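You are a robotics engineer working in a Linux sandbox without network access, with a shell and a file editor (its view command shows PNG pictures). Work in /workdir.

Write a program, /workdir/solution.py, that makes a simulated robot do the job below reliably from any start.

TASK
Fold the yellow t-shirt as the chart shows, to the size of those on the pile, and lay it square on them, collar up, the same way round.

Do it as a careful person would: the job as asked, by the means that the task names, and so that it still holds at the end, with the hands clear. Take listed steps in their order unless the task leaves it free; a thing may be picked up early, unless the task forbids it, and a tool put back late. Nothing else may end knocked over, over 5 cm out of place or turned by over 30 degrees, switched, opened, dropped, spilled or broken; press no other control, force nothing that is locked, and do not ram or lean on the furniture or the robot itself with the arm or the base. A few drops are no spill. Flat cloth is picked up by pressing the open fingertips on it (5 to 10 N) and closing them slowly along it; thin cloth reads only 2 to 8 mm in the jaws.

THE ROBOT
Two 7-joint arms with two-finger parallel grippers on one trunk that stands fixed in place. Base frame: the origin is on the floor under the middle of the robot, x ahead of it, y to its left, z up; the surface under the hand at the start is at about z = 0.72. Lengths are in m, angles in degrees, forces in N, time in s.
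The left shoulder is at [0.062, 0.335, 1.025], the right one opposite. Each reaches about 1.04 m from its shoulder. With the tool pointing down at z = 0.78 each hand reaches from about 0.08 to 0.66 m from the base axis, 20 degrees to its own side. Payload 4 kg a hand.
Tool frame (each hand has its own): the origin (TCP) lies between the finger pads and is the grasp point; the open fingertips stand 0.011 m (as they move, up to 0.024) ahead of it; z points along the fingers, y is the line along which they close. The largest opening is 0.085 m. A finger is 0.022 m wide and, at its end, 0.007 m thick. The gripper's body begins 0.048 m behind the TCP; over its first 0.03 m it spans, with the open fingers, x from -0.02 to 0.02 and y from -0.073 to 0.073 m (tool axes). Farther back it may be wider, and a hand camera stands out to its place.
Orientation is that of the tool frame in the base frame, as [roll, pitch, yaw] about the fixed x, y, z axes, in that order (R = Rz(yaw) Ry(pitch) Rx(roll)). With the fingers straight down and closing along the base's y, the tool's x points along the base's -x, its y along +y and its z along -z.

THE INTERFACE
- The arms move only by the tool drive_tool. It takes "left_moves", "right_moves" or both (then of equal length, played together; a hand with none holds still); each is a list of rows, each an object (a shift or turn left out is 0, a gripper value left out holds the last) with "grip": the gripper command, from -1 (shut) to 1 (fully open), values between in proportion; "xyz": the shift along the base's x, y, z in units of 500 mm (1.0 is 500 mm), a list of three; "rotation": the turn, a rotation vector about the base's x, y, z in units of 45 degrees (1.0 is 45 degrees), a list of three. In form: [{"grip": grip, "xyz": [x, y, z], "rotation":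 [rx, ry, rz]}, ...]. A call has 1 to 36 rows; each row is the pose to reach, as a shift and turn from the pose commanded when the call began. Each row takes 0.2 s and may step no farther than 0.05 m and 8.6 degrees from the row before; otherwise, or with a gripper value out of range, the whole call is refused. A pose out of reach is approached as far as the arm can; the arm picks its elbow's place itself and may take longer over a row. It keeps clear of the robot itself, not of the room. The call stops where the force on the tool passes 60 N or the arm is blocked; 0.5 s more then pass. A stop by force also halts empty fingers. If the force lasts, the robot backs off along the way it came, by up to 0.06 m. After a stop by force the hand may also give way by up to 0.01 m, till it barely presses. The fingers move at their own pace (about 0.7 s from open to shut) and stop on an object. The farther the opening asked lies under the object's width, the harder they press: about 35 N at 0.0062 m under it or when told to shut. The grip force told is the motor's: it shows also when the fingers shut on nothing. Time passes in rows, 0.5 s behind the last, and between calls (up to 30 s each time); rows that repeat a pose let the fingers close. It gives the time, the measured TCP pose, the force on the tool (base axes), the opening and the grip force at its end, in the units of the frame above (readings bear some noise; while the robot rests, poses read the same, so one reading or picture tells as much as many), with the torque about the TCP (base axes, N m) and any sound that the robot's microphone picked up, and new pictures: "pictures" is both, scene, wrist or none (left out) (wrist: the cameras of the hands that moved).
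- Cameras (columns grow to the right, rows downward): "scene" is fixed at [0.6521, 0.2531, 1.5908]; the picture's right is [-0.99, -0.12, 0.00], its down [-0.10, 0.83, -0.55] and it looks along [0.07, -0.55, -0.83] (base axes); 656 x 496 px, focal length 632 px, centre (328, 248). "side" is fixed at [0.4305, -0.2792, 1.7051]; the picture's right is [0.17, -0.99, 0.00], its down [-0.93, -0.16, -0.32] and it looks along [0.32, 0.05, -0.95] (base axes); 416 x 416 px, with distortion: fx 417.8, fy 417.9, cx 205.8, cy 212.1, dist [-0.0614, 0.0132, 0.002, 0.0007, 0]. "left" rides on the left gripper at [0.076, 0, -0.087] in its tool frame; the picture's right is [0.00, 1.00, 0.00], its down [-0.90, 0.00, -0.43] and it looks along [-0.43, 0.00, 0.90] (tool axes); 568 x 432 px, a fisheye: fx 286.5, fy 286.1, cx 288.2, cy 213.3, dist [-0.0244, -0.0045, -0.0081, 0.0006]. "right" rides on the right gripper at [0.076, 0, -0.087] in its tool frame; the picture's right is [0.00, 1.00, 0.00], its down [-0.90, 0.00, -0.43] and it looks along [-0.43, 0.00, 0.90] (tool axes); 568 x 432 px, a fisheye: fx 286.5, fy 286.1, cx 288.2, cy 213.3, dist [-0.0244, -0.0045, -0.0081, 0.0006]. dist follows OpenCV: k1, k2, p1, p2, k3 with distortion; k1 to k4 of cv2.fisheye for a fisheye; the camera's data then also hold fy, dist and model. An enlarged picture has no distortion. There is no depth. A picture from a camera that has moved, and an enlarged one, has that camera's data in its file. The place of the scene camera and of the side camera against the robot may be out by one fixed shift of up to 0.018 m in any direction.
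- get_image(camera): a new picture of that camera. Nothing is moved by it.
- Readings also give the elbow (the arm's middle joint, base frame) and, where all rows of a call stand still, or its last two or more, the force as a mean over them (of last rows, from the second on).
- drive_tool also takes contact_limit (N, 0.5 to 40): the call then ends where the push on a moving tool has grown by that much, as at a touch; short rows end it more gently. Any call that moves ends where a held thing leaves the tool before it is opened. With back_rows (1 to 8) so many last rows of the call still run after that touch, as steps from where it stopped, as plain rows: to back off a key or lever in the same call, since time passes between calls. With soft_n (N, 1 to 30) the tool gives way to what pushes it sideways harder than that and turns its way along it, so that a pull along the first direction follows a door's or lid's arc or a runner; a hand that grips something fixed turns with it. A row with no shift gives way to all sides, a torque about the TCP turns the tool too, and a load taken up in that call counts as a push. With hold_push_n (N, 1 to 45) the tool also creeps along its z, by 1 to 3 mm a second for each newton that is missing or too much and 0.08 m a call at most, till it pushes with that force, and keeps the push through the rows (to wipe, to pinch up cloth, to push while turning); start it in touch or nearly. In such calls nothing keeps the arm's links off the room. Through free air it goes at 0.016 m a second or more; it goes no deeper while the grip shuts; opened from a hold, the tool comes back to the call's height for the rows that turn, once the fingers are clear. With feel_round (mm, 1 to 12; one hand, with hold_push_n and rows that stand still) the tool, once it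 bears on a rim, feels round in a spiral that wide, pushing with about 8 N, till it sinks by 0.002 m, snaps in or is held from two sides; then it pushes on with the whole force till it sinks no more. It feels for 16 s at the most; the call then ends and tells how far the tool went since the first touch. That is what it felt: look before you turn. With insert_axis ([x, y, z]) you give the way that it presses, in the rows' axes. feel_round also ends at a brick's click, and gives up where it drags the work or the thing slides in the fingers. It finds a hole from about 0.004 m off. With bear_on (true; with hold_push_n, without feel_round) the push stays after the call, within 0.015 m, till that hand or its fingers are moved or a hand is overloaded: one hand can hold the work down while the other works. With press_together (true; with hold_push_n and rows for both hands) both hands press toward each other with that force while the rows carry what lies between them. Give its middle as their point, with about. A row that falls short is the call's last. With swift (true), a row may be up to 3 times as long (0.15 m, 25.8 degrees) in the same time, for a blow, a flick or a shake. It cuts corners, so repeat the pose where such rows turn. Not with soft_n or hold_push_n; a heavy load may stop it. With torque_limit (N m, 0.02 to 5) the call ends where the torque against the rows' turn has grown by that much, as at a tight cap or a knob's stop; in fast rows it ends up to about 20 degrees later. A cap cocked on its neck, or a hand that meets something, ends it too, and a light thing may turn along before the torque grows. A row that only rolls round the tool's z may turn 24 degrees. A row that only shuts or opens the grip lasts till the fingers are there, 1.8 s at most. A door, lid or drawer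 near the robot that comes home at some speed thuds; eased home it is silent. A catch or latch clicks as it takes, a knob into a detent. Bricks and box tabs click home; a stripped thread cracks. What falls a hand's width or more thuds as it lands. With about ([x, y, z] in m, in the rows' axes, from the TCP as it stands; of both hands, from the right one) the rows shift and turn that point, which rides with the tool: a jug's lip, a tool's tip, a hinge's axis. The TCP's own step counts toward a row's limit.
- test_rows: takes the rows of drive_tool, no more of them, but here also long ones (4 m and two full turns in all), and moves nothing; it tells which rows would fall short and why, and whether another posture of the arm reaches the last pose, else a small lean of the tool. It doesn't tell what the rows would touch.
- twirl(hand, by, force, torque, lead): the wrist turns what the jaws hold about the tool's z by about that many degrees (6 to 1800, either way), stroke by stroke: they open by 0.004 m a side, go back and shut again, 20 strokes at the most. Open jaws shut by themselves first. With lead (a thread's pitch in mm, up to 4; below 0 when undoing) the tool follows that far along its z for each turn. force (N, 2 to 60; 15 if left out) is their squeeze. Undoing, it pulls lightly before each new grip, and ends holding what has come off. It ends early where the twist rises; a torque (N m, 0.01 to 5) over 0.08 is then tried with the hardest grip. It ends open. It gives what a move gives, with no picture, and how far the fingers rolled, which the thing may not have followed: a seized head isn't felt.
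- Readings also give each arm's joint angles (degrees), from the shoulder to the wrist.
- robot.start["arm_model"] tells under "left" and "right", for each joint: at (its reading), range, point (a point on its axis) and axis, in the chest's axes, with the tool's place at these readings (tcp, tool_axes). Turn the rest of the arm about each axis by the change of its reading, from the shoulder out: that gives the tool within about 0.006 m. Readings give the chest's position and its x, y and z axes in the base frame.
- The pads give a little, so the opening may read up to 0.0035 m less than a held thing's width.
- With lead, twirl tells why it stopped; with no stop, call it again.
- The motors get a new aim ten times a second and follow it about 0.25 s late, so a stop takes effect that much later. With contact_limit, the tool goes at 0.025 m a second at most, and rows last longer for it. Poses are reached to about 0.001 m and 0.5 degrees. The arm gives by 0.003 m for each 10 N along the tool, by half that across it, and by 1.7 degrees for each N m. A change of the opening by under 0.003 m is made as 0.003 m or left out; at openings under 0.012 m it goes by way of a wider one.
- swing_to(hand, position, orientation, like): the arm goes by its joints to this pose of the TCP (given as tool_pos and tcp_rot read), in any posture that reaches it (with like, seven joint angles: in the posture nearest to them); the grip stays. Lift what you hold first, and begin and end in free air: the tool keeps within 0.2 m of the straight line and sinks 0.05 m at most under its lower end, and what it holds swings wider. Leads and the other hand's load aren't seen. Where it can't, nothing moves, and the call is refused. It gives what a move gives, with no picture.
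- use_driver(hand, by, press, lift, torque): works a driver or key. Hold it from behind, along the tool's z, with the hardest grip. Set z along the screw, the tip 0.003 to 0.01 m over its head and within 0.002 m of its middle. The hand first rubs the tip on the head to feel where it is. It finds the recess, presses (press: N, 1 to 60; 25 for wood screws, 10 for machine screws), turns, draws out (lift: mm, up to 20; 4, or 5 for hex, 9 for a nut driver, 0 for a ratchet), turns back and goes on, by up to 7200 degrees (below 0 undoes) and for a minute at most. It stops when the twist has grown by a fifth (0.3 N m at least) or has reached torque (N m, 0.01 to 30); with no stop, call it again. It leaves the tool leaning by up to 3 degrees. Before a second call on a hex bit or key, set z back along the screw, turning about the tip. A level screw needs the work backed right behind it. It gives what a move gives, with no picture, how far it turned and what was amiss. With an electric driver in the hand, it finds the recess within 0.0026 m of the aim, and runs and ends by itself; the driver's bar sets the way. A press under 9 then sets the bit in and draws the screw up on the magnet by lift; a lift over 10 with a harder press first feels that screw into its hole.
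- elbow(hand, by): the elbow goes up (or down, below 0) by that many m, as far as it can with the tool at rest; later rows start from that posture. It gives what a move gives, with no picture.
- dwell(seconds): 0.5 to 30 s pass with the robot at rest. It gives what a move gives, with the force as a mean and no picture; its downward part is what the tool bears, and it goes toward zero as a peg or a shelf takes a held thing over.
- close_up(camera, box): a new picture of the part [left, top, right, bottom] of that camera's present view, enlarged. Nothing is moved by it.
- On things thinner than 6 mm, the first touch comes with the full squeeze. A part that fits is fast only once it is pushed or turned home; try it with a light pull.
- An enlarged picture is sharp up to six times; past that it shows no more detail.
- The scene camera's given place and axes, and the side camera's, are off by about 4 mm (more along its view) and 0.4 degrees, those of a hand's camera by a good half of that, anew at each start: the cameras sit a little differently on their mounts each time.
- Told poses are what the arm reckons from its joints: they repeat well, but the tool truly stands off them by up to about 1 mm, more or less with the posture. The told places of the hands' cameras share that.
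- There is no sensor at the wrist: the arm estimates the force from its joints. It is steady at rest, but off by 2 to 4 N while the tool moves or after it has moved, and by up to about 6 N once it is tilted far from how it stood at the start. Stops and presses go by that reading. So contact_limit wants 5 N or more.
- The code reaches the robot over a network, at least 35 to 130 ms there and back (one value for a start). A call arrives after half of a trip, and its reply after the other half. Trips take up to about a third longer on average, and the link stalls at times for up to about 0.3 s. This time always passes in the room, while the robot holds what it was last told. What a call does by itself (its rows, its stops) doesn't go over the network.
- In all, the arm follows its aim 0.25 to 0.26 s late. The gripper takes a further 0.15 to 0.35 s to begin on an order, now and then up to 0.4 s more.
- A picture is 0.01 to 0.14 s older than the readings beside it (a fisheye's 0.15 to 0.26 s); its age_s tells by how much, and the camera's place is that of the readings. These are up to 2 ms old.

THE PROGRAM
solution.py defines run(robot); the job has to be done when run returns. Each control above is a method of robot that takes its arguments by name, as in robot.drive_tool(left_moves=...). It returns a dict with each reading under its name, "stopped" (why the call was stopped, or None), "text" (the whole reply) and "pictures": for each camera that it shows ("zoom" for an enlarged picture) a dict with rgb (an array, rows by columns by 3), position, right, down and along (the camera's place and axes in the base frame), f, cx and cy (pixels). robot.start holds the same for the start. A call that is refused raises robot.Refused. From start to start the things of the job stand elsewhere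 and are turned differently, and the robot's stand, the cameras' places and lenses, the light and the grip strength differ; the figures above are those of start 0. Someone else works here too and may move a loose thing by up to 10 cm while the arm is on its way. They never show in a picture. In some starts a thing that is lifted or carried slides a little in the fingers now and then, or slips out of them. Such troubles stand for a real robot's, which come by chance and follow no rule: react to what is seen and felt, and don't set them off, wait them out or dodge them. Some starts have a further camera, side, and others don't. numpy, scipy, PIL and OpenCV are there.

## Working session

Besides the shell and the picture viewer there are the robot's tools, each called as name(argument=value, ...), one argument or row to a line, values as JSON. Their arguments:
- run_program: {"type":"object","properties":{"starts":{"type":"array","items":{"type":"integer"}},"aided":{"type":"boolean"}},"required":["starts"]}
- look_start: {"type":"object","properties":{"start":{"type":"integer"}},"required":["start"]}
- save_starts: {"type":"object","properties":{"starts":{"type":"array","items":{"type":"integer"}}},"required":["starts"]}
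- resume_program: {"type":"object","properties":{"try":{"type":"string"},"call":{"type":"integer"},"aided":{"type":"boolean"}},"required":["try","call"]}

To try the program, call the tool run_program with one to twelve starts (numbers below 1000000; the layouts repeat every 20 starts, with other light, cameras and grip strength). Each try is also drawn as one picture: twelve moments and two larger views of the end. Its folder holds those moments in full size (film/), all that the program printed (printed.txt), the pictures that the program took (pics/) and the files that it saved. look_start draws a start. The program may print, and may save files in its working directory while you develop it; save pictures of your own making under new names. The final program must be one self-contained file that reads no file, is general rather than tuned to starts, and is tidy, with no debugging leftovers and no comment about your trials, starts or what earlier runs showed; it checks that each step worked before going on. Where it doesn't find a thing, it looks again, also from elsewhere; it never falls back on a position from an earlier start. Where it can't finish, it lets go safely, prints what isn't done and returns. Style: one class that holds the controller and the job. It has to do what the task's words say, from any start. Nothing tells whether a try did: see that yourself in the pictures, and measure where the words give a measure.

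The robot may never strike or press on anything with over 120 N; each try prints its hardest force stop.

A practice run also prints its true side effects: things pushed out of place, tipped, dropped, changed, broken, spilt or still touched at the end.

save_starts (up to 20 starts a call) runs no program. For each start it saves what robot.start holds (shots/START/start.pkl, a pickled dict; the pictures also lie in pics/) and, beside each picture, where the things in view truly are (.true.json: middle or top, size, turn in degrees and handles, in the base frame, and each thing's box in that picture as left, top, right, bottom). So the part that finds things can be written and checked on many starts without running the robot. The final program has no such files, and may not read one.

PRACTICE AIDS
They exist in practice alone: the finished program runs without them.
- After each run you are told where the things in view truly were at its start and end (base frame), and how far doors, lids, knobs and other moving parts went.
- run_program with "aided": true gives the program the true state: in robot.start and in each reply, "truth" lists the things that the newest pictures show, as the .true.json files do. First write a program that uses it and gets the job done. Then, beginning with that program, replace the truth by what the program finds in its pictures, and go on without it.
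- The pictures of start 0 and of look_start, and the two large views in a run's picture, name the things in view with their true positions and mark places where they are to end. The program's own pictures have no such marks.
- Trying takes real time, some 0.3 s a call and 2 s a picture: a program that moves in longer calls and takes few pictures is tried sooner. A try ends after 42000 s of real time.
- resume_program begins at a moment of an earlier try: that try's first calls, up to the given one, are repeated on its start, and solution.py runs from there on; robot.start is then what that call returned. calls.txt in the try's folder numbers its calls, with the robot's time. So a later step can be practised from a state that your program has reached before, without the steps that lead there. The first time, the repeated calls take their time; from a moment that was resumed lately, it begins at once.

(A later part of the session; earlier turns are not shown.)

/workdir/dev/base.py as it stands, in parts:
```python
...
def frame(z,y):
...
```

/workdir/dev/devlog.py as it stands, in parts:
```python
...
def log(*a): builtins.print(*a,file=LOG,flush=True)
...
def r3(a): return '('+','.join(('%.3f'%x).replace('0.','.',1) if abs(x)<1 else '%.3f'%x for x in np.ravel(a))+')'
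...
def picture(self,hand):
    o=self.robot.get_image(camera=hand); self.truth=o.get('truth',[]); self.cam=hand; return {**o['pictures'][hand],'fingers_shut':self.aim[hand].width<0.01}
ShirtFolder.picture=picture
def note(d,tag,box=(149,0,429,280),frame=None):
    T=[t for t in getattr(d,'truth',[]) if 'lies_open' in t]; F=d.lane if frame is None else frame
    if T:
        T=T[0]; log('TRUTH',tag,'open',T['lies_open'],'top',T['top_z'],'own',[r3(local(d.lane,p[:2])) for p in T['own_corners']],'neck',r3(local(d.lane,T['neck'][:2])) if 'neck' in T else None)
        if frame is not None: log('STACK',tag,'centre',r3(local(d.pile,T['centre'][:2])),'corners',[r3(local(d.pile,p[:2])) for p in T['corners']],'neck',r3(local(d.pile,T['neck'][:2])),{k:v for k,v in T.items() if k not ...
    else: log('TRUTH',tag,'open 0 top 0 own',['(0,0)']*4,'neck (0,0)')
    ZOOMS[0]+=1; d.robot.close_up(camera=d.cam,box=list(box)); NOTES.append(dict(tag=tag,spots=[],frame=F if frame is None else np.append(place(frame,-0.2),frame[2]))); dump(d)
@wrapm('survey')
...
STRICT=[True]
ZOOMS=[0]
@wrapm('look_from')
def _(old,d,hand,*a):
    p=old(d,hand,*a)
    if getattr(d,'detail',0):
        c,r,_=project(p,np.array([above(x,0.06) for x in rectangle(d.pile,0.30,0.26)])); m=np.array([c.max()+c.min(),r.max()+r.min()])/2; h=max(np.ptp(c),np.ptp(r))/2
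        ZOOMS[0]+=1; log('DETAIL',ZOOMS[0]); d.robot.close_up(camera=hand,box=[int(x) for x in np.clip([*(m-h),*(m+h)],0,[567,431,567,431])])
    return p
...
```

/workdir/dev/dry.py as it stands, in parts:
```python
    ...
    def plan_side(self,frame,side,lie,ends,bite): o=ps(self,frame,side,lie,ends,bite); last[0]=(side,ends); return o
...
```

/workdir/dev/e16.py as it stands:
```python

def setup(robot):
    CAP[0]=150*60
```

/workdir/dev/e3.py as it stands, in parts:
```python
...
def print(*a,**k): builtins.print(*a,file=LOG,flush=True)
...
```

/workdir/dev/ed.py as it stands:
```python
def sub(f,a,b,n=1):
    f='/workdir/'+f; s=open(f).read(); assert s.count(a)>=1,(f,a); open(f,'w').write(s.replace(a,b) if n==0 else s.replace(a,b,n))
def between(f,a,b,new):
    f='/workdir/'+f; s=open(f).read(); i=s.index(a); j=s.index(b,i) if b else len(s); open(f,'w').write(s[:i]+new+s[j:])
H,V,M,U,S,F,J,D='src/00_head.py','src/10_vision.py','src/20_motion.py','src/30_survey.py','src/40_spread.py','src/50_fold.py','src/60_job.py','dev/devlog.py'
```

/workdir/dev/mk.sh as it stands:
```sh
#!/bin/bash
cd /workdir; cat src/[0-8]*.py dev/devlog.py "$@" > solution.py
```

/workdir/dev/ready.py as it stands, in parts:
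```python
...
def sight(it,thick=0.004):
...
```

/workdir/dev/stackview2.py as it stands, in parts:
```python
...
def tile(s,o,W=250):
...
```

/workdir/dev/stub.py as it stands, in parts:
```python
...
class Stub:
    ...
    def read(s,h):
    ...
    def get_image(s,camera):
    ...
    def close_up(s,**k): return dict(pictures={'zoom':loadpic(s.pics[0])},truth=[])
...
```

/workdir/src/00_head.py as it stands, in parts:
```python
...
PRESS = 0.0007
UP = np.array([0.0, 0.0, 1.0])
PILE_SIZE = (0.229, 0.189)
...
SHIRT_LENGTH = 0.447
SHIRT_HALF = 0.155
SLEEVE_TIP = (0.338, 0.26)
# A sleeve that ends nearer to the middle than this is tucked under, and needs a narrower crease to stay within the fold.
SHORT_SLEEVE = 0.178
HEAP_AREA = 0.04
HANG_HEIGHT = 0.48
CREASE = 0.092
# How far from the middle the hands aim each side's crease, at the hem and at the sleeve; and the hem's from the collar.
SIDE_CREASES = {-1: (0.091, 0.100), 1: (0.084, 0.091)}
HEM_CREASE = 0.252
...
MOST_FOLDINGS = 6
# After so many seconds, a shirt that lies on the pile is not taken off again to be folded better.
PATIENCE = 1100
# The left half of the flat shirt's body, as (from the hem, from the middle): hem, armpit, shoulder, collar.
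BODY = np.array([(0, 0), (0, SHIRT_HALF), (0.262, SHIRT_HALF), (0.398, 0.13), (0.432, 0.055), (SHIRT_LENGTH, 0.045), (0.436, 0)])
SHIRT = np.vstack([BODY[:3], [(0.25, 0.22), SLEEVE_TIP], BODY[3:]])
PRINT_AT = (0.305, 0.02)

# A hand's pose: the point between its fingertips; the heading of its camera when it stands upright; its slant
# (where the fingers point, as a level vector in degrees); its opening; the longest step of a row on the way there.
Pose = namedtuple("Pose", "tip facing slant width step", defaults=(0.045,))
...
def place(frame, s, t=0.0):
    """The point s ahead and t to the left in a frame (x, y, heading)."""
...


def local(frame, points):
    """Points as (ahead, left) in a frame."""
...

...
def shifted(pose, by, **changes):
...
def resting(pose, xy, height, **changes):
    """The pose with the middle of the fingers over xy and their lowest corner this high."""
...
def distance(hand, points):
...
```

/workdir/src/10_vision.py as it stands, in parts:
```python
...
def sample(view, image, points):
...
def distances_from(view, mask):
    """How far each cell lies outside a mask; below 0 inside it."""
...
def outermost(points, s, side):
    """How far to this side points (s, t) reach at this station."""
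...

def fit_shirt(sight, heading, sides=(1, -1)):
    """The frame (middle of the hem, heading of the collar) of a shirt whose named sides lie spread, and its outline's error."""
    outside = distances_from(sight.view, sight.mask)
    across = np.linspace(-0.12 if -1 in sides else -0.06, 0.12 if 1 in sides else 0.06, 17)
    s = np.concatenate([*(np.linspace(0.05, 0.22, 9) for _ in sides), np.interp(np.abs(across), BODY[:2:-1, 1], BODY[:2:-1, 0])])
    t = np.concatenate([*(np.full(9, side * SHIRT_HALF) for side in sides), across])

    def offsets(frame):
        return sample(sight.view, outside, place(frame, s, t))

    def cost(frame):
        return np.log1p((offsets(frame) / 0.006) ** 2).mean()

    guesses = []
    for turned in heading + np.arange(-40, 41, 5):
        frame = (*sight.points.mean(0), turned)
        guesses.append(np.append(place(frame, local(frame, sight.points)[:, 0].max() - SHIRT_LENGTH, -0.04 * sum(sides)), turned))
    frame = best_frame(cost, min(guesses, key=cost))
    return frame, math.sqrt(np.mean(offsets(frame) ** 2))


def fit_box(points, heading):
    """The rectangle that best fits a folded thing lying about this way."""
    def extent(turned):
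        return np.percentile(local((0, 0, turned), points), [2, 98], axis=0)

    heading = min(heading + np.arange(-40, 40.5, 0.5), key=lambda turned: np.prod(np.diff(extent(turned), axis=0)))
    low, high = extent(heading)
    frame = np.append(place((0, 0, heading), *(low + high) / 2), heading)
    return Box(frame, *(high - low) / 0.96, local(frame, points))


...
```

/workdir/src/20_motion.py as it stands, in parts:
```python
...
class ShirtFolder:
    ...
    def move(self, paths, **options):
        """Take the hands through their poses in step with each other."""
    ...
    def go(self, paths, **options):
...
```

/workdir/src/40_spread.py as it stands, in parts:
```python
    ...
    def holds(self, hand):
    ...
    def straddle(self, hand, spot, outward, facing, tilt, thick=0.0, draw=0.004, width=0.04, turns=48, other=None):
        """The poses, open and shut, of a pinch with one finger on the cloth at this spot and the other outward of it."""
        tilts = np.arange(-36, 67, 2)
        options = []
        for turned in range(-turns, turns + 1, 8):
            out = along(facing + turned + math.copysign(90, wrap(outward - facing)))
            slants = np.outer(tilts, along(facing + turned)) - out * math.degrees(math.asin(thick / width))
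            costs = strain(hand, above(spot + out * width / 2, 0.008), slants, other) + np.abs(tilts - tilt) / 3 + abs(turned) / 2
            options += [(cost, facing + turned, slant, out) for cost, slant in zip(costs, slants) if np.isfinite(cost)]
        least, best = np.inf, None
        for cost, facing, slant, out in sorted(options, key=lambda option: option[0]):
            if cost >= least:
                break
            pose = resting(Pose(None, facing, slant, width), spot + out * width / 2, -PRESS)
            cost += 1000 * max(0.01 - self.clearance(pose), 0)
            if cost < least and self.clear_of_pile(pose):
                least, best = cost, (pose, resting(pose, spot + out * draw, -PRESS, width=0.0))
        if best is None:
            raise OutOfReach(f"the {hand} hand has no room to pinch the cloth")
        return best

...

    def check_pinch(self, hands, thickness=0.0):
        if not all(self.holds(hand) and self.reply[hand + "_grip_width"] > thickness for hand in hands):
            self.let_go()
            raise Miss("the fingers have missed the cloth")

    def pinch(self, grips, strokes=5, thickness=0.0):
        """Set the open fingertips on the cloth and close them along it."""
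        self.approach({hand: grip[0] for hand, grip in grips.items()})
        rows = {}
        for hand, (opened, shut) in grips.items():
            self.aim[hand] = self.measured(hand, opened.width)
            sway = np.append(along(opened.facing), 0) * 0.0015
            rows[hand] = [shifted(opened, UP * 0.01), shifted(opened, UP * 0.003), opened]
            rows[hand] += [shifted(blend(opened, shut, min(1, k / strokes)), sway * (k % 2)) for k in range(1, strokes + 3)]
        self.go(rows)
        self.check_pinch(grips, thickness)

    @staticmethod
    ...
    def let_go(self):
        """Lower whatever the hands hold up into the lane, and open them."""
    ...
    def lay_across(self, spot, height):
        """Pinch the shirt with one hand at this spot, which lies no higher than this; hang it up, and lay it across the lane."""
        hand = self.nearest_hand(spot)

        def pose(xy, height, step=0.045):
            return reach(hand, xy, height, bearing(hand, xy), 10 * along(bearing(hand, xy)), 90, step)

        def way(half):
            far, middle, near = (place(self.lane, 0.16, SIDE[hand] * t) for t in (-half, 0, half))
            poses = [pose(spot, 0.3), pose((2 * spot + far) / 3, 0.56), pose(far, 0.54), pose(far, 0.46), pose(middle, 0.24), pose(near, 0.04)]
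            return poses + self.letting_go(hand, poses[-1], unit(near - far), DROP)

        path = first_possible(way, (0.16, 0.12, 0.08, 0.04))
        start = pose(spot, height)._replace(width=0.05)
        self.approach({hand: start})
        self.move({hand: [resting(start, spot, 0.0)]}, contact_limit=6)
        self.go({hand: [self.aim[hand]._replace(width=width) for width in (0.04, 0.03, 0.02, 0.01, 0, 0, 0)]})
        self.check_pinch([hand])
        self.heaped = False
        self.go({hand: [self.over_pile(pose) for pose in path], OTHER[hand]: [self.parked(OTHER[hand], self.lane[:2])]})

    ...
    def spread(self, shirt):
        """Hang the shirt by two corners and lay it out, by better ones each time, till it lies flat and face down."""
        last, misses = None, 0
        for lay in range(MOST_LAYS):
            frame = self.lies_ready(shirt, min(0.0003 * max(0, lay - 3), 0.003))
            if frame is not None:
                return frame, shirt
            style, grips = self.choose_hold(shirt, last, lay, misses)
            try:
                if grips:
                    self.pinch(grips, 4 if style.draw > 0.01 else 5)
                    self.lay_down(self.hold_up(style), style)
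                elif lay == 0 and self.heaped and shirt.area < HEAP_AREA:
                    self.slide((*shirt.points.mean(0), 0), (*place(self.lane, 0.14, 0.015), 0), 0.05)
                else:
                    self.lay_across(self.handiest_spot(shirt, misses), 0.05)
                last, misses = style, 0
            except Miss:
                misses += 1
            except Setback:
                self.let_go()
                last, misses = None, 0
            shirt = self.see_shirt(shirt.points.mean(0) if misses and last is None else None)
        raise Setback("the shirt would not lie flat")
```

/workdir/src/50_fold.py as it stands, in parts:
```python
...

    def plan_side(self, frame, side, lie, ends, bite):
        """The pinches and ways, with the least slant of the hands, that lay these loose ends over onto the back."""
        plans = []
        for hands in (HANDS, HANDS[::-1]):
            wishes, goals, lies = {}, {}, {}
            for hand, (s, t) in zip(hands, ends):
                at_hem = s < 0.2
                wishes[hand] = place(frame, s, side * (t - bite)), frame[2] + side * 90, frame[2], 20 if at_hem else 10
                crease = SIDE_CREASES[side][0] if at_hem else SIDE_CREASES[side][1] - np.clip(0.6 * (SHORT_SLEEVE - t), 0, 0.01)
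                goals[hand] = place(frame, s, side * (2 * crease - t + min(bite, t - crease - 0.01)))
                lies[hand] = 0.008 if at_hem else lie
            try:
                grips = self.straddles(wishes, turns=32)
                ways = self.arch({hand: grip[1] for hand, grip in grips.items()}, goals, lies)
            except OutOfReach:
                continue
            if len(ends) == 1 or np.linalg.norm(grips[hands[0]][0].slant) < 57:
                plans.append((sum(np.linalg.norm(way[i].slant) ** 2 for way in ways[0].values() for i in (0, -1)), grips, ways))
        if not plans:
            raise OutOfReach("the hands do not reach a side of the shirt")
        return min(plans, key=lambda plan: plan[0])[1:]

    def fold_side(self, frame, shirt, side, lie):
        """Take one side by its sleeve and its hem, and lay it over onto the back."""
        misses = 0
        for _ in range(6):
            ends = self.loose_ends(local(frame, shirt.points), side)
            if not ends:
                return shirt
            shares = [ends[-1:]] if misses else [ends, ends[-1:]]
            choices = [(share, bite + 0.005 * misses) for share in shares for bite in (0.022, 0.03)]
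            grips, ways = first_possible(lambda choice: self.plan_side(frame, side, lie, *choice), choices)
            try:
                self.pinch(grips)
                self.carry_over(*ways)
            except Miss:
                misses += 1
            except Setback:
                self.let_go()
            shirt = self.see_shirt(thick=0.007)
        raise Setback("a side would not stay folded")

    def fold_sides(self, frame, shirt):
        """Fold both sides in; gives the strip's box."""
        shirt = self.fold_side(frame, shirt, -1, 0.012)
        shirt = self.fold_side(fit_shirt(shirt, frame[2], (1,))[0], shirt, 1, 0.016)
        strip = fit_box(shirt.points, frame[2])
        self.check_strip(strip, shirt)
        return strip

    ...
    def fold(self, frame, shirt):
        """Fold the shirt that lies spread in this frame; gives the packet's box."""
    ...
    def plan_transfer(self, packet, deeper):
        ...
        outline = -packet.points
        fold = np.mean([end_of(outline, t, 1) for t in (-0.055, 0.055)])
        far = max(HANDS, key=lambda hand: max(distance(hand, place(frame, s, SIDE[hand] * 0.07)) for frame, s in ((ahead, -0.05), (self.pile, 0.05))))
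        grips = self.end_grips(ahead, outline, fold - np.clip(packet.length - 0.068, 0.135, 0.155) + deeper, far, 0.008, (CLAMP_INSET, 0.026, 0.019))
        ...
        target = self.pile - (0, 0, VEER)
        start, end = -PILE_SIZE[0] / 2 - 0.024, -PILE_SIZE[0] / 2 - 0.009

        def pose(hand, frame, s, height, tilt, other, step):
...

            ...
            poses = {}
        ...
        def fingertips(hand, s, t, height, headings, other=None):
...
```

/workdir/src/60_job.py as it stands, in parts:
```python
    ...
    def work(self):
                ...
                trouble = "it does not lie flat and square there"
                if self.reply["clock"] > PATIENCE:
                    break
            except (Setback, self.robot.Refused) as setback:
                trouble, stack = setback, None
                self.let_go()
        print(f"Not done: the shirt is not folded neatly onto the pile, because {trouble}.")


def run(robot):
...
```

```bash
cd /workdir && cp -r src old/src21 && PYTHONPATH=dev python3 - <<'EOF'
from ed import *
sub(H,"SIDE_CREASES = {-1: (0.091, 0.100), 1: (0.084, 0.091)}","SIDE_CREASES = {-1: (0.091, 0.101), 1: (0.085, 0.089)}")
sub(H,"PRINT_AT = (0.305, 0.02)\n","PRINT_AT = (0.305, 0.02)\n# The outline round the neck: distances from its middle, and how far ahead the cloth reaches there.\nNECKLINE = ((0, 0.025, 0.046, 0.08), (0, 0.0025, 0.009, -0.007))\n")
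sub(H,"""# After so many seconds, a shirt that lies on the pile is not taken off again to be folded better.
PATIENCE = 1100""","""# After so many seconds, no new folding is begun.
PATIENCE = 1300""")
sub(V,'''def fit_shirt(sight, heading, sides=(1, -1)):
    """The frame (middle of the hem, heading of the collar) of a shirt whose named sides lie spread, and its outline's error."""
    outside = distances_from(sight.view, sight.mask)
    across = np.linspace(-0.12 if -1 in sides else -0.06, 0.12 if 1 in sides else 0.06, 17)
    s = np.concatenate([*(np.linspace(0.05, 0.22, 9) for _ in sides), np.interp(np.abs(across), BODY[:2:-1, 1], BODY[:2:-1, 0])])
    t = np.concatenate([*(np.full(9, side * SHIRT_HALF) for side in sides), across])
''','''def fit_shirt(sight, heading):
    """The frame (middle of the hem, heading of the collar) of a shirt that lies spread, and its outline's error."""
    outside = distances_from(sight.view, sight.mask)
    across = np.linspace(-0.12, 0.12, 17)
    s = np.concatenate([np.tile(np.linspace(0.05, 0.22, 9), 2), np.interp(np.abs(across), BODY[:2:-1, 1], BODY[:2:-1, 0])])
    t = np.concatenate([np.repeat([SHIRT_HALF, -SHIRT_HALF], 9), across])
''')
sub(V,", -0.04 * sum(sides)), turned))","), turned))")
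sub(V,'''def fit_box(points''','''def through_neck(sight, frame):
    """A spread shirt's frame, turned about the hem to head for the neck, which lies between the two tips of the collar."""
    across = np.arange(-0.11, 0.11, 0.001)
    top = 0.001 * sample(sight.view, sight.mask, place(frame, *np.meshgrid(np.arange(0.35, 0.48, 0.001), across))).sum(1)

    def misfit(t):
        near = np.abs(across - t) < 0.08
        rest = top[near] - np.interp(np.abs(across[near] - t), *NECKLINE)
        return np.std(rest - np.polyval(np.polyfit(across[near], rest, 1), across[near]))

    return frame + (0, 0, math.degrees(0.85 * min(np.linspace(-0.03, 0.03, 31), key=misfit) / SHIRT_LENGTH))


def fit_box(points''')
sub(S,"                return frame, shirt\n","                return through_neck(shirt, frame), shirt\n")
sub(S,'''                least, best = cost, (pose, resting(pose, spot + out * draw, -PRESS, width=0.0))
''','''                over_edge = local(self.edge, spot + out * width)[0] < 0.004
                least, best = cost, (shifted(pose, UP * 0.0025 * over_edge), resting(pose, spot + out * draw, -PRESS, width=0.0))
''')
sub(S,'''    def check_pinch(self, hands, thickness=0.0):
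        if not all(self.holds(hand) and self.reply[hand + "_grip_width"] > thickness for hand in hands):
            self.let_go()
''','''    def close_on_cloth(self, rows, thickness=0.0):
        if not (self.move(rows) and all(self.holds(hand) and self.reply[hand + "_grip_width"] > thickness for hand in rows)):
            self.let_go()
''')
sub(S,'''        self.go(rows)
        self.check_pinch(grips, thickness)
''','''        self.close_on_cloth(rows, thickness)
''')
sub(S,'''        self.go({hand: [self.aim[hand]._replace(width=width) for width in (0.04, 0.03, 0.02, 0.01, 0, 0, 0)]})
        self.check_pinch([hand])
''','''        self.close_on_cloth({hand: [self.aim[hand]._replace(width=width) for width in (0.04, 0.03, 0.02, 0.01, 0, 0, 0)]})
''')
sub(F,"def plan_side(self, frame, side, lie, ends, bite):","def plan_side(self, frame, side, creases, ends, bite):")
sub(F,'''                crease = SIDE_CREASES[side][0] if at_hem else SIDE_CREASES[side][1] - np.clip(0.6 * (SHORT_SLEEVE - t), 0, 0.01)
''','''                crease = creases[0] if at_hem else creases[1] + sleeve_allowance(s, t)
''')
sub(F,"lies[hand] = 0.008 if at_hem else lie","lies[hand] = 0.008 if at_hem else 0.014 + 0.002 * side")
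sub(F,"def fold_side(self, frame, shirt, side, lie):","def fold_side(self, frame, shirt, side, creases):")
sub(F,"self.plan_side(frame, side, lie, *choice)","self.plan_side(frame, side, creases, *choice)")
sub(F,'''        """Fold both sides in; gives the strip's box."""
        shirt = self.fold_side(frame, shirt, -1, 0.012)
        shirt = self.fold_side(fit_shirt(shirt, frame[2], (1,))[0], shirt, 1, 0.016)
''','''        """Fold both sides in, the second so that it makes up for half of the first one's error; gives the strip's box."""
        shirt = self.fold_side(frame, shirt, -1, SIDE_CREASES[-1])
        excess = np.array([outermost(local(frame, shirt.points), s, -1) for s in (0.06, 0.33)]) - CREASE
        shirt = self.fold_side(frame, shirt, 1, SIDE_CREASES[1] - np.clip(excess / 2, -0.01, 0.008))
''')
sub(H,"""# A sleeve that ends nearer to the middle than this is tucked under, and needs a narrower crease to stay within the fold.
SHORT_SLEEVE = 0.178
""","")
sub(V,'''def fit_box(points''','''def sleeve_allowance(s, t):
    """How much farther out to aim the crease of a sleeve that ends at (s, t): one held at the shoulder draws the crease in,
    and one that is tucked under needs a narrower crease to stay within the fold."""
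    return np.clip(0.3 * (s - 0.352), -0.005, 0.006) - np.clip(0.6 * (0.178 - t), 0, 0.01)


def fit_box(points''')
sub(F,'''        start, end = -PILE_SIZE[0] / 2 - 0.024, -PILE_SIZE[0] / 2 - 0.009
''','''        # A hand at full stretch has to slant forward, and the packet then hangs ahead of its fingertips.
        hangs_ahead = np.clip(0.2 * (distance(far, self.pile) - 0.93), 0, 0.018)
        start, end = -(PILE_SIZE[0] + packet.length) / 4 - hangs_ahead - np.array([0.029, 0.014])
''')
between(J,"                if self.reply[\"clock\"] > PATIENCE","        print(",'''            except (Setback, self.robot.Refused) as setback:
                trouble, stack = setback, None
                self.let_go()
            if self.reply["clock"] > PATIENCE:
                break
''')
EOF
cat src/60_job.py; sed -n '/def lies_ready/,/def spread/p' src/40_spread.py; grep -n "plan_side" dev/*.py
```

```text
    # ---- the job ----

    def work(self):
        trouble = stack = None
        for attempt in range(MOST_FOLDINGS):
            leeway = 0.0015 * attempt
            try:
                if self.pile is not None:
                    self.clear_pile(stack)
                self.survey()
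                packet = self.fold(*self.spread(self.see_shirt(self.shirt_at, 0.01, 0.45)))
                stack = self.stack(packet, leeway)
                if self.lies_square(stack, leeway):
                    return
                trouble = "it does not lie flat and square there"
            except (Setback, self.robot.Refused) as setback:
                trouble, stack = setback, None
                self.let_go()
            if self.reply["clock"] > PATIENCE:
                break
        print(f"Not done: the shirt is not folded neatly onto the pile, because {trouble}.")


def run(robot):
    ShirtFolder(robot).work()
    def lies_ready(self, shirt, leeway):
        """The shirt's frame if it lies flat and face down in the lane, else None."""
        frame, error = fit_shirt(shirt, self.lane[2])
        outline = local(frame, shirt.points)
        whole = all(outermost(outline, 0.07, side) > 0.135 and (side * outline[:, 1]).max() > 0.175 - 5 * leeway for side in (1, -1))
        in_lane = abs(wrap(frame[2] - self.lane[2])) < 18 and np.linalg.norm(frame[:2] - self.lane[:2]) < 0.08
        hem = np.median([end_of(outline, t, -1) for t in np.linspace(-0.11, 0.11, 7)])
        return frame if shirt.ink is None and error < 0.0078 + leeway and whole and in_lane and hem < 0.021 + 4 * leeway else None

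    def spread(self, shirt):
dev/dry.py:40:    cuts=[]; last=[None]; ps=SF.plan_side
dev/dry.py:41:    def plan_side(self,frame,side,lie,ends,bite): o=ps(self,frame,side,lie,ends,bite); last[0]=(side,ends); return o
dev/dry.py:42:    SF.plan_side=plan_side
dev/e12.py:11:    if caller()=='plan_side' and len(w)==2: log('TWO',*['%s %.0f'%(h[0],np.linalg.norm(g[h][0].slant)) for h in w])
```

```bash
cd /workdir && for f in runs/01[6-9]_start*/log.txt runs/02*_start*/log.txt; do awk -v f=$f '/^FIT True/{n[-1]=0;n[1]=0} /^EDGES/{n[$2]++; if(n[$2]>1 && $0 !~ /\] \(\) hem/) print f, $0}' $f; done | sed 's/runs.//; s/.log.txt//' | cut -c1-200
```

```text
016_start21 EDGES -1 ['(141,153,153,156,158,158,159,194,192,189,146)', '(101,140,121,99,91,89,89,86,86,87,83)'] (.050,.140) hem 0.023
016_start21 EDGES 1 ['(-22,153,148,137,121,104,101,96,95,93,91)', '(77,85,91,93,93,91,91,89,88,89,87)'] (.064,.153) hem 0.027
016_start24 EDGES -1 ['(145,148,154,155,157,159,159,188,191,197,137)', '(133,132,127,120,116,109,105,102,102,97,81)'] (.029,.134) hem 0.018
016_start24 EDGES 1 ['(66,129,123,116,108,99,94,92,91,89,84)', '(93,99,103,109,112,110,109,108,109,103,88)'] (.051,.129) hem 0.022
016_start25 EDGES -1 ['(151,153,155,156,157,156,159,192,183,174,108)', '(106,109,94,84,84,84,84,84,84,84,79)'] (.059,.102) hem 0.012
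016_start34 EDGES 1 ['(25,148,152,133,120,111,100,97,96,96,92)', '(74,82,89,94,99,102,103,105,111,111,83)'] (.062,.149) hem 0.027
016_start63 EDGES -1 ['(152,155,155,154,154,154,176,203,217,159,106)', '(57,153,149,135,110,89,87,82,82,80,78)'] (.054,.152) hem 0.020
016_start63 EDGES 1 ['(38,153,137,122,105,90,89,88,89,88,80)', '(50,104,101,94,93,94,92,90,89,89,87)'] (.053,.150) hem 0.026
017_start41 EDGES -1 ['(155,155,155,155,154,153,155,201,207,173,90)', '(133,144,122,102,91,90,89,88,87,85,76)'] (.037,.150) hem 0.010
017_start53 EDGES -1 ['(132,148,148,150,150,149,143,161,162,175,114)', '(127,138,138,133,120,98,93,92,93,89,62)'] (.039,.135) hem 0.021
017_start53 EDGES -1 ['(132,148,148,150,150,149,144,162,163,176,114)', '(78,123,114,126,114,90,91,91,92,88,60)'] (.079,.118) hem 0.021
017_start55 EDGES 1 ['(-19,145,151,148,134,115,100,94,86,84,75)', '(78,84,88,97,99,99,98,97,99,97,85)'] (.075,.151) hem 0.028
018_start61 EDGES -1 ['(158,156,157,158,158,159,171,186,200,190,96)', '(147,139,123,105,103,100,97,95,94,93,85)'] (.029,.147) hem 0.006
018_start64 EDGES 1 ['(19,131,123,115,105,95,93,92,90,88,84)', '(106,105,105,103,104,102,98,96,95,92,87)'] (.052,.130) hem 0.023
018_start76 EDGES 1 ['(53,139,128,120,113,102,92,81,78,78,77)', '(93,94,96,97,96,95,91,90,91,91,87)'] (.049,.139) hem 0.018
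018_start77 EDGES 1 ['(153,157,156,155,156,155,155,167,182,194,134)', '(94,95,96,97,98,98,95,91,92,91,90)'] (.041,.157,.377,.194) hem 0.022
018_start77 EDGES 1 ['(-3,140,131,120,110,103,99,97,96,95,88)', '(89,92,94,96,97,97,95,90,91,91,90)'] (.051,.140) hem 0.025
018_start83 EDGES -1 ['(144,156,154,154,155,155,178,204,197,177,88)', '(114,145,133,117,100,96,95,91,90,86,78)'] (.045,.146) hem 0.012
018_start83 EDGES 1 ['(-12,138,126,117,106,97,88,85,86,83,80)', '(80,89,100,101,100,99,97,94,93,90,87)'] (.052,.138) hem 0.027
019_start65 EDGES -1 ['(155,156,156,155,155,155,158,195,189,179,106)', '(129,140,126,108,92,90,89,89,87,86,81)'] (.038,.144) hem 0.012
019_start74 EDGES 1 ['(151,148,144,144,138,127,115,105,97,86,72)', '(82,88,94,96,97,98,98,98,98,100,97)'] (.037,.149,.238,.123) hem 0.010
019_start74 EDGES 1 ['(62,158,144,134,127,111,102,101,95,86,74)', '(78,86,90,94,95,96,96,97,98,99,97)'] (.055,.155) hem 0.014
019_start89 EDGES 1 ['(22,129,123,118,113,105,96,86,85,83,80)', '(82,84,89,95,96,95,97,98,102,101,86)'] (.049,.131) hem 0.025
020_start103 EDGES -1 ['(157,153,154,154,154,154,157,205,214,168,92)', '(106,151,139,120,108,104,101,99,105,100,84)'] (.044,.153) hem 0.019
020_start103 EDGES 1 ['(135,131,123,115,109,101,98,100,100,98,96)', '(91,98,108,110,110,108,104,106,114,104,90)'] (.040,.132) hem 0.024
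020_start75 EDGES 1 ['(38,157,148,136,123,105,87,85,84,80,79)', '(91,94,96,96,95,95,94,92,94,93,80)'] (.057,.155) hem 0.018
020_start75 EDGES -1 ['(153,153,154,156,158,159,188,200,208,168,93)', '(128,139,148,148,151,154,155,186,210,203,104)'] (.034,.136,.364,.208) hem 0.013
020_start75 EDGES 1 ['(123,121,112,100,89,78,75,69,68,62,59)', '(84,86,84,85,86,87,87,86,89,91,92)'] (.041,.124) hem 0.017
020_start94 EDGES 1 ['(20,157,146,139,128,113,96,89,88,82,73)', '(82,89,96,99,100,101,103,104,107,108,105)'] (.065,.157) hem 0.027
020_start97 EDGES -1 ['(149,153,154,155,156,154,153,189,205,152,105)', '(96,141,122,106,83,77,78,77,77,73,67)'] (.052,.139) hem 0.012
020_start97 EDGES 1 ['(129,128,123,120,117,111,107,105,103,102,93)', '(65,92,85,84,82,81,81,82,82,78,73)'] (.036,.128) hem 0.019
021_start101 EDGES -1 ['(153,154,155,155,156,158,202,213,206,174,89)', '(141,137,122,107,94,91,88,87,88,87,82)'] (.038,.141) hem 0.009
021_start104 EDGES -1 ['(155,155,157,158,156,154,153,183,205,180,98)', '(128,142,122,99,85,85,81,81,78,76,78)'] (.037,.145) hem 0.013
021_start104 EDGES 1 ['(34,157,148,136,121,105,100,97,96,95,91)', '(65,75,82,86,89,90,89,87,86,84,87)'] (.061,.154) hem 0.025
021_start105 EDGES 1 ['(55,153,144,127,115,111,107,102,98,93,88)', '(95,95,93,94,90,89,86,83,81,81,77)'] (.057,.153) hem 0.014
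021_start109 EDGES 1 ['(-25,160,151,139,124,110,99,97,97,96,86)', '(75,84,92,97,99,98,96,96,97,95,84)'] (.059,.158) hem 0.029
021_start114 EDGES 1 ['(17,163,155,148,138,125,111,106,108,108,107)', '(86,92,94,99,101,104,104,105,107,107,95)'] (.062,.160,.232,.121) hem 0.029
021_start114 EDGES 1 ['(7,144,153,140,126,103,107,110,110,110,107)', '(86,90,94,99,101,104,104,105,107,107,97)'] (.074,.160) hem 0.033
021_start114 EDGES 1 ['(-12,149,142,128,117,104,92,83,79,76,72)', '(88,95,101,104,108,109,110,112,117,123,122)'] (.061,.147) hem 0.031
021_start115 EDGES 1 ['(112,151,137,124,107,95,92,89,87,84,82)', '(87,88,87,86,86,86,85,84,83,84,85)'] (.044,.152) hem 0.008
021_start116 EDGES 1 ['(35,160,153,139,124,108,87,86,84,83,82)', '(75,76,80,81,80,78,77,78,80,83,85)'] (.062,.160) hem 0.020
021_start117 EDGES -1 ['(124,146,150,155,158,157,175,182,184,182,122)', '(112,155,149,142,136,117,103,103,104,102,76)'] (.044,.155) hem 0.022
021_start117 EDGES 1 ['(35,148,155,148,136,121,106,86,77,75,69)', '(73,82,93,104,108,112,115,122,129,124,87)'] (.064,.156) hem 0.026
021_start123 EDGES -1 ['(145,151,154,155,155,155,155,186,197,189,115)', '(37,159,148,128,108,97,95,93,91,88,87)'] (.049,.159) hem 0.026
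021_start123 EDGES 1 ['(-18,162,156,147,134,113,92,79,77,76,73)', '(76,87,94,102,102,101,101,101,101,100,93)'] (.068,.162) hem 0.028
```

```bash
cd /workdir && PYTHONPATH=dev python3 - <<'EOF'
from ed import *
sub(F,"np.clip(excess / 2, -0.01, 0.008)","np.clip(excess / 2, -0.008, 0.008)")
EOF
dev/mk.sh dev/e16.py; time (python3 dev/dry.py 0 1 2 3 4 5 6 7 8 9 > /tmp/d1.txt 2>&1 & python3 dev/dry.py 10 11 12 13 14 15 16 17 18 19 > /tmp/d2.txt 2>&1; wait); cut -c1-260 /tmp/d1.txt /tmp/d2.txt
```

```text
0 t 178 emin -0.60 gap -0.011 at 90 [] 0 [] [' (.535,.000,.000) SHIRT (.672,-.122)\n']
1 t 204 emin -0.74 gap 0.025 at 199 [] 0 [] [' (.595,-.315,16.000) SHIRT (.615,-.241)\n']
2 t 167 emin -0.39 gap 0.022 at 158 [] 0 [] [' (.545,.290,.000) SHIRT (.693,.316)\n']
3 t 204 emin -0.77 gap 0.030 at 195 [] 0 [] [' (.640,-.335,12.000) SHIRT (.724,-.341)\n']
4 t 204 emin -0.80 gap 0.019 at 194 [] 0 [] [' (.600,-.305,16.000) SHIRT (.617,-.265)\n']
5 t 190 emin -0.68 gap -0.005 at 112 [] 0 [] [' (.620,-.290,20.000) SHIRT (.695,-.236)\n']
6 t 172 emin -0.48 gap 0.013 at 91 [] 0 [] [' (.550,.075,8.000) SHIRT (.652,-.071)\n']
7 t 169 emin -0.51 gap -0.006 at 87 [] 0 [] [' (.550,.075,8.000) SHIRT (.658,.034)\n']
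8 t 171 emin -0.46 gap -0.007 at 87 [] 0 [] [' (.540,.095,4.000) SHIRT (.623,-.036)\n']
9 t 183 emin -0.38 gap 0.025 at 174 [] 0 [] [' (.530,.375,.000) SHIRT (.729,.417)\n']
10 t 168 emin -0.48 gap 0.008 at 87 [] 0 [] [' (.535,.165,4.000) SHIRT (.686,-.057)\n']
11 t 178 emin -0.35 gap 0.005 at 168 [] 0 [] [' (.510,.275,.000) SHIRT (.662,.235)\n']
12 t 167 emin -0.37 gap -0.002 at 86 [] 0 [] [' (.555,.200,.000) SHIRT (.725,.224)\n']
13 t 196 emin -0.73 gap 0.025 at 185 [] 0 [] [' (.605,-.305,20.000) SHIRT (.701,-.236)\n']
14 t 184 emin -0.39 gap -0.015 at 174 [] 0 [] [' (.490,.405,.000) SHIRT (.654,.417)\n']
15 t 186 emin -0.39 gap 0.002 at 83 [] 0 [] [' (.495,.390,.000) SHIRT (.658,.394)\n']
16 t 180 emin -0.36 gap 0.021 at 170 [] 0 [] [' (.480,.435,.000) SHIRT (.674,.356)\n']
17 t 204 emin -0.69 gap 0.025 at 194 [] 0 [] [' (.640,-.265,16.000) SHIRT (.647,-.207)\n']
18 t 168 emin -0.38 gap 0.010 at 87 [] 0 [] [' (.520,.265,.000) SHIRT (.611,.307)\n']
19 t 171 emin -0.38 gap 0.002 at 86 [] 0 [] [' (.515,.260,.000) SHIRT (.658,.213)\n']
real	1m10.102s
user	2m12.537s
sys	0m3.836s
```

```bash
cd /workdir && head -30 runs/021_start106/calls.txt | cut -c1-260; ls runs/021_start106/pics | head -30; cat runs/021_start106/printed.txt | head; cat runs/021_start106/pics/005*.json
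```

```text
1 8.4 s swing_to
2 16.6 s swing_to
3 16.8 s get_image
4 16.9 s get_image
5 18.3 s drive_tool
6 18.4 s get_image
7 18.6 s get_image
8 22.2 s drive_tool
9 23.3 s dwell
10 23.5 s get_image
11 23.6 s close_up
12 27.1 s drive_tool
13 30.4 s drive_tool
14 34.2 s drive_tool
15 36.5 s drive_tool
16 43.2 s drive_tool
17 46.6 s drive_tool
18 47.7 s dwell
19 47.9 s get_image
20 48.0 s close_up
21 52.1 s drive_tool
22 55.0 s drive_tool
23 58.7 s drive_tool
24 61.8 s drive_tool
25 69.0 s drive_tool
26 72.9 s drive_tool
27 74.0 s dwell
28 74.2 s get_image
29 74.3 s close_up
30 77.8 s drive_tool
000_left.json
000_left.png
000_right.json
000_right.png
000_scene.json
000_scene.png
000_side.json
000_side.png
005_left.json
005_left.png
006_right.json
006_right.png
008_left.json
008_left.png
009_right.json
009_right.png
013_right.json
013_right.png
014_zoom.json
014_zoom.png
025_left.json
025_left.png
026_zoom.json
026_zoom.png
038_left.json
038_left.png
039_zoom.json
039_zoom.png
050_left.json
050_left.png
{"position": [0.5301, 0.1577, 1.2189], "right": [-0.3471, -0.9378, 0.0016], "down": [-0.9378, 0.3471, 0.002], "along": [-0.0024, -0.0007, -1.0], "f": 286.5, "cx": 288.2, "cy": 213.3, "fy": 286.1, "dist": [-0.0244, -0.0045, -0.0081, 0.0006], "model": "fisheye", "age_s": 0.168}
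```

```bash
cd /workdir && for b in 012 013 014 015 016 017 018 019 020 021; do echo -n "$b n=$(ls -d runs/${b}_start* | wc -l): "; for f in runs/${b}_start*/log.txt; do python3 - $f <<'EOF'
import re,sys
L=open(sys.argv[1]).read(); r=[(int(a),int(b)) for a,b in re.findall(r' (\d+)s t=(\d+)',L)]
if r: print('%d/%d'%(sum(a for a,b in r)/60,r[-1][1]),end=' ')
EOF
done; echo; done
```

```text
012 n=1: 4/102 
013 n=8: 57/237 59/219 37/128 52/195 52/186 54/189 48/178 57/232 
014 n=8: 78/310 74/238 63/189 73/222 67/193 65/198 79/270 80/281 
015 n=8: 60/233 57/219 76/468 57/206 61/241 59/209 63/298 78/362 
016 n=8: 78/262 78/227 78/258 78/250 80/218 78/255 79/244 78/247 
017 n=8: 87/244 92/260 90/251 91/268 84/227 90/260 86/240 87/241 
018 n=8: 91/316 94/317 108/336 67/241 70/241 107/358 66/231 96/338 
019 n=8: 125/408 124/419 126/428 123/392 124/382 127/433 123/450 124/424 
020 n=8: 76/333 57/228 73/282 50/194 136/586 167/662 61/252 58/255 
021 n=12: 148/388 142/405 88/235 149/392 146/401 148/401 138/372 146/469 147/431 147/416 146/449 140/409 
```

```bash
cd /workdir && cat > dev/e17.py <<'EOF'

def setup(robot):
    CAP[0]=280*60; QUIET[0]=True
EOF
PYTHONPATH=dev python3 - <<'EOF'
from ed import *
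sub(D,"ZOOMS[0]+=1; d.robot.close_up(camera=d.cam,box=list(box)); NOTES","log('PIC',PICS[0],tag); ZOOMS[0]+=1; QUIET[0] or d.robot.close_up(camera=d.cam,box=list(box)); NOTES")
sub(D,"    o=self.robot.get_image(camera=hand); self.truth","    PICS[0]+=1; o=self.robot.get_image(camera=hand); self.truth")
sub(D,"if getattr(d,'detail',0):","if getattr(d,'detail',0) and not QUIET[0]:")
sub(D,"ZOOMS=[0]\n","ZOOMS=[0]; PICS=[0]; QUIET=[False]\n_tn=through_neck\ndef through_neck(s,f):\n    g=_tn(s,f); log('AXIS',r3(g),'%.1f'%(g[2]-f[2])); return g\n")
EOF
dev/mk.sh dev/e17.py; python3 dev/dry.py 0 16; grep -E "AXIS|PIC|TRANSFER|END" /tmp/x_start0/log.txt | head -20
```

```text
0 t 178 emin -0.60 gap -0.011 at 90 [] 0 [] [' (.535,.000,.000) SHIRT (.672,-.122)\n']
16 t 180 emin -0.36 gap 0.021 at 170 [] 0 [] [' (.480,.435,.000) SHIRT (.674,.356)\n']
PIC 5 heap
PIC 6 H
PIC 7 T
PIC 8 F
AXIS (.533,-.013,2.639) -0.7
PIC 9 side
PIC 10 side
PIC 12 hem
PIC 13 yaw
TRANSFER l (.001,.062) h0.030 f-87 s(44,-42) r (.016,-.063) h0.016 f-87 s(-2,9)
END 0 min
```

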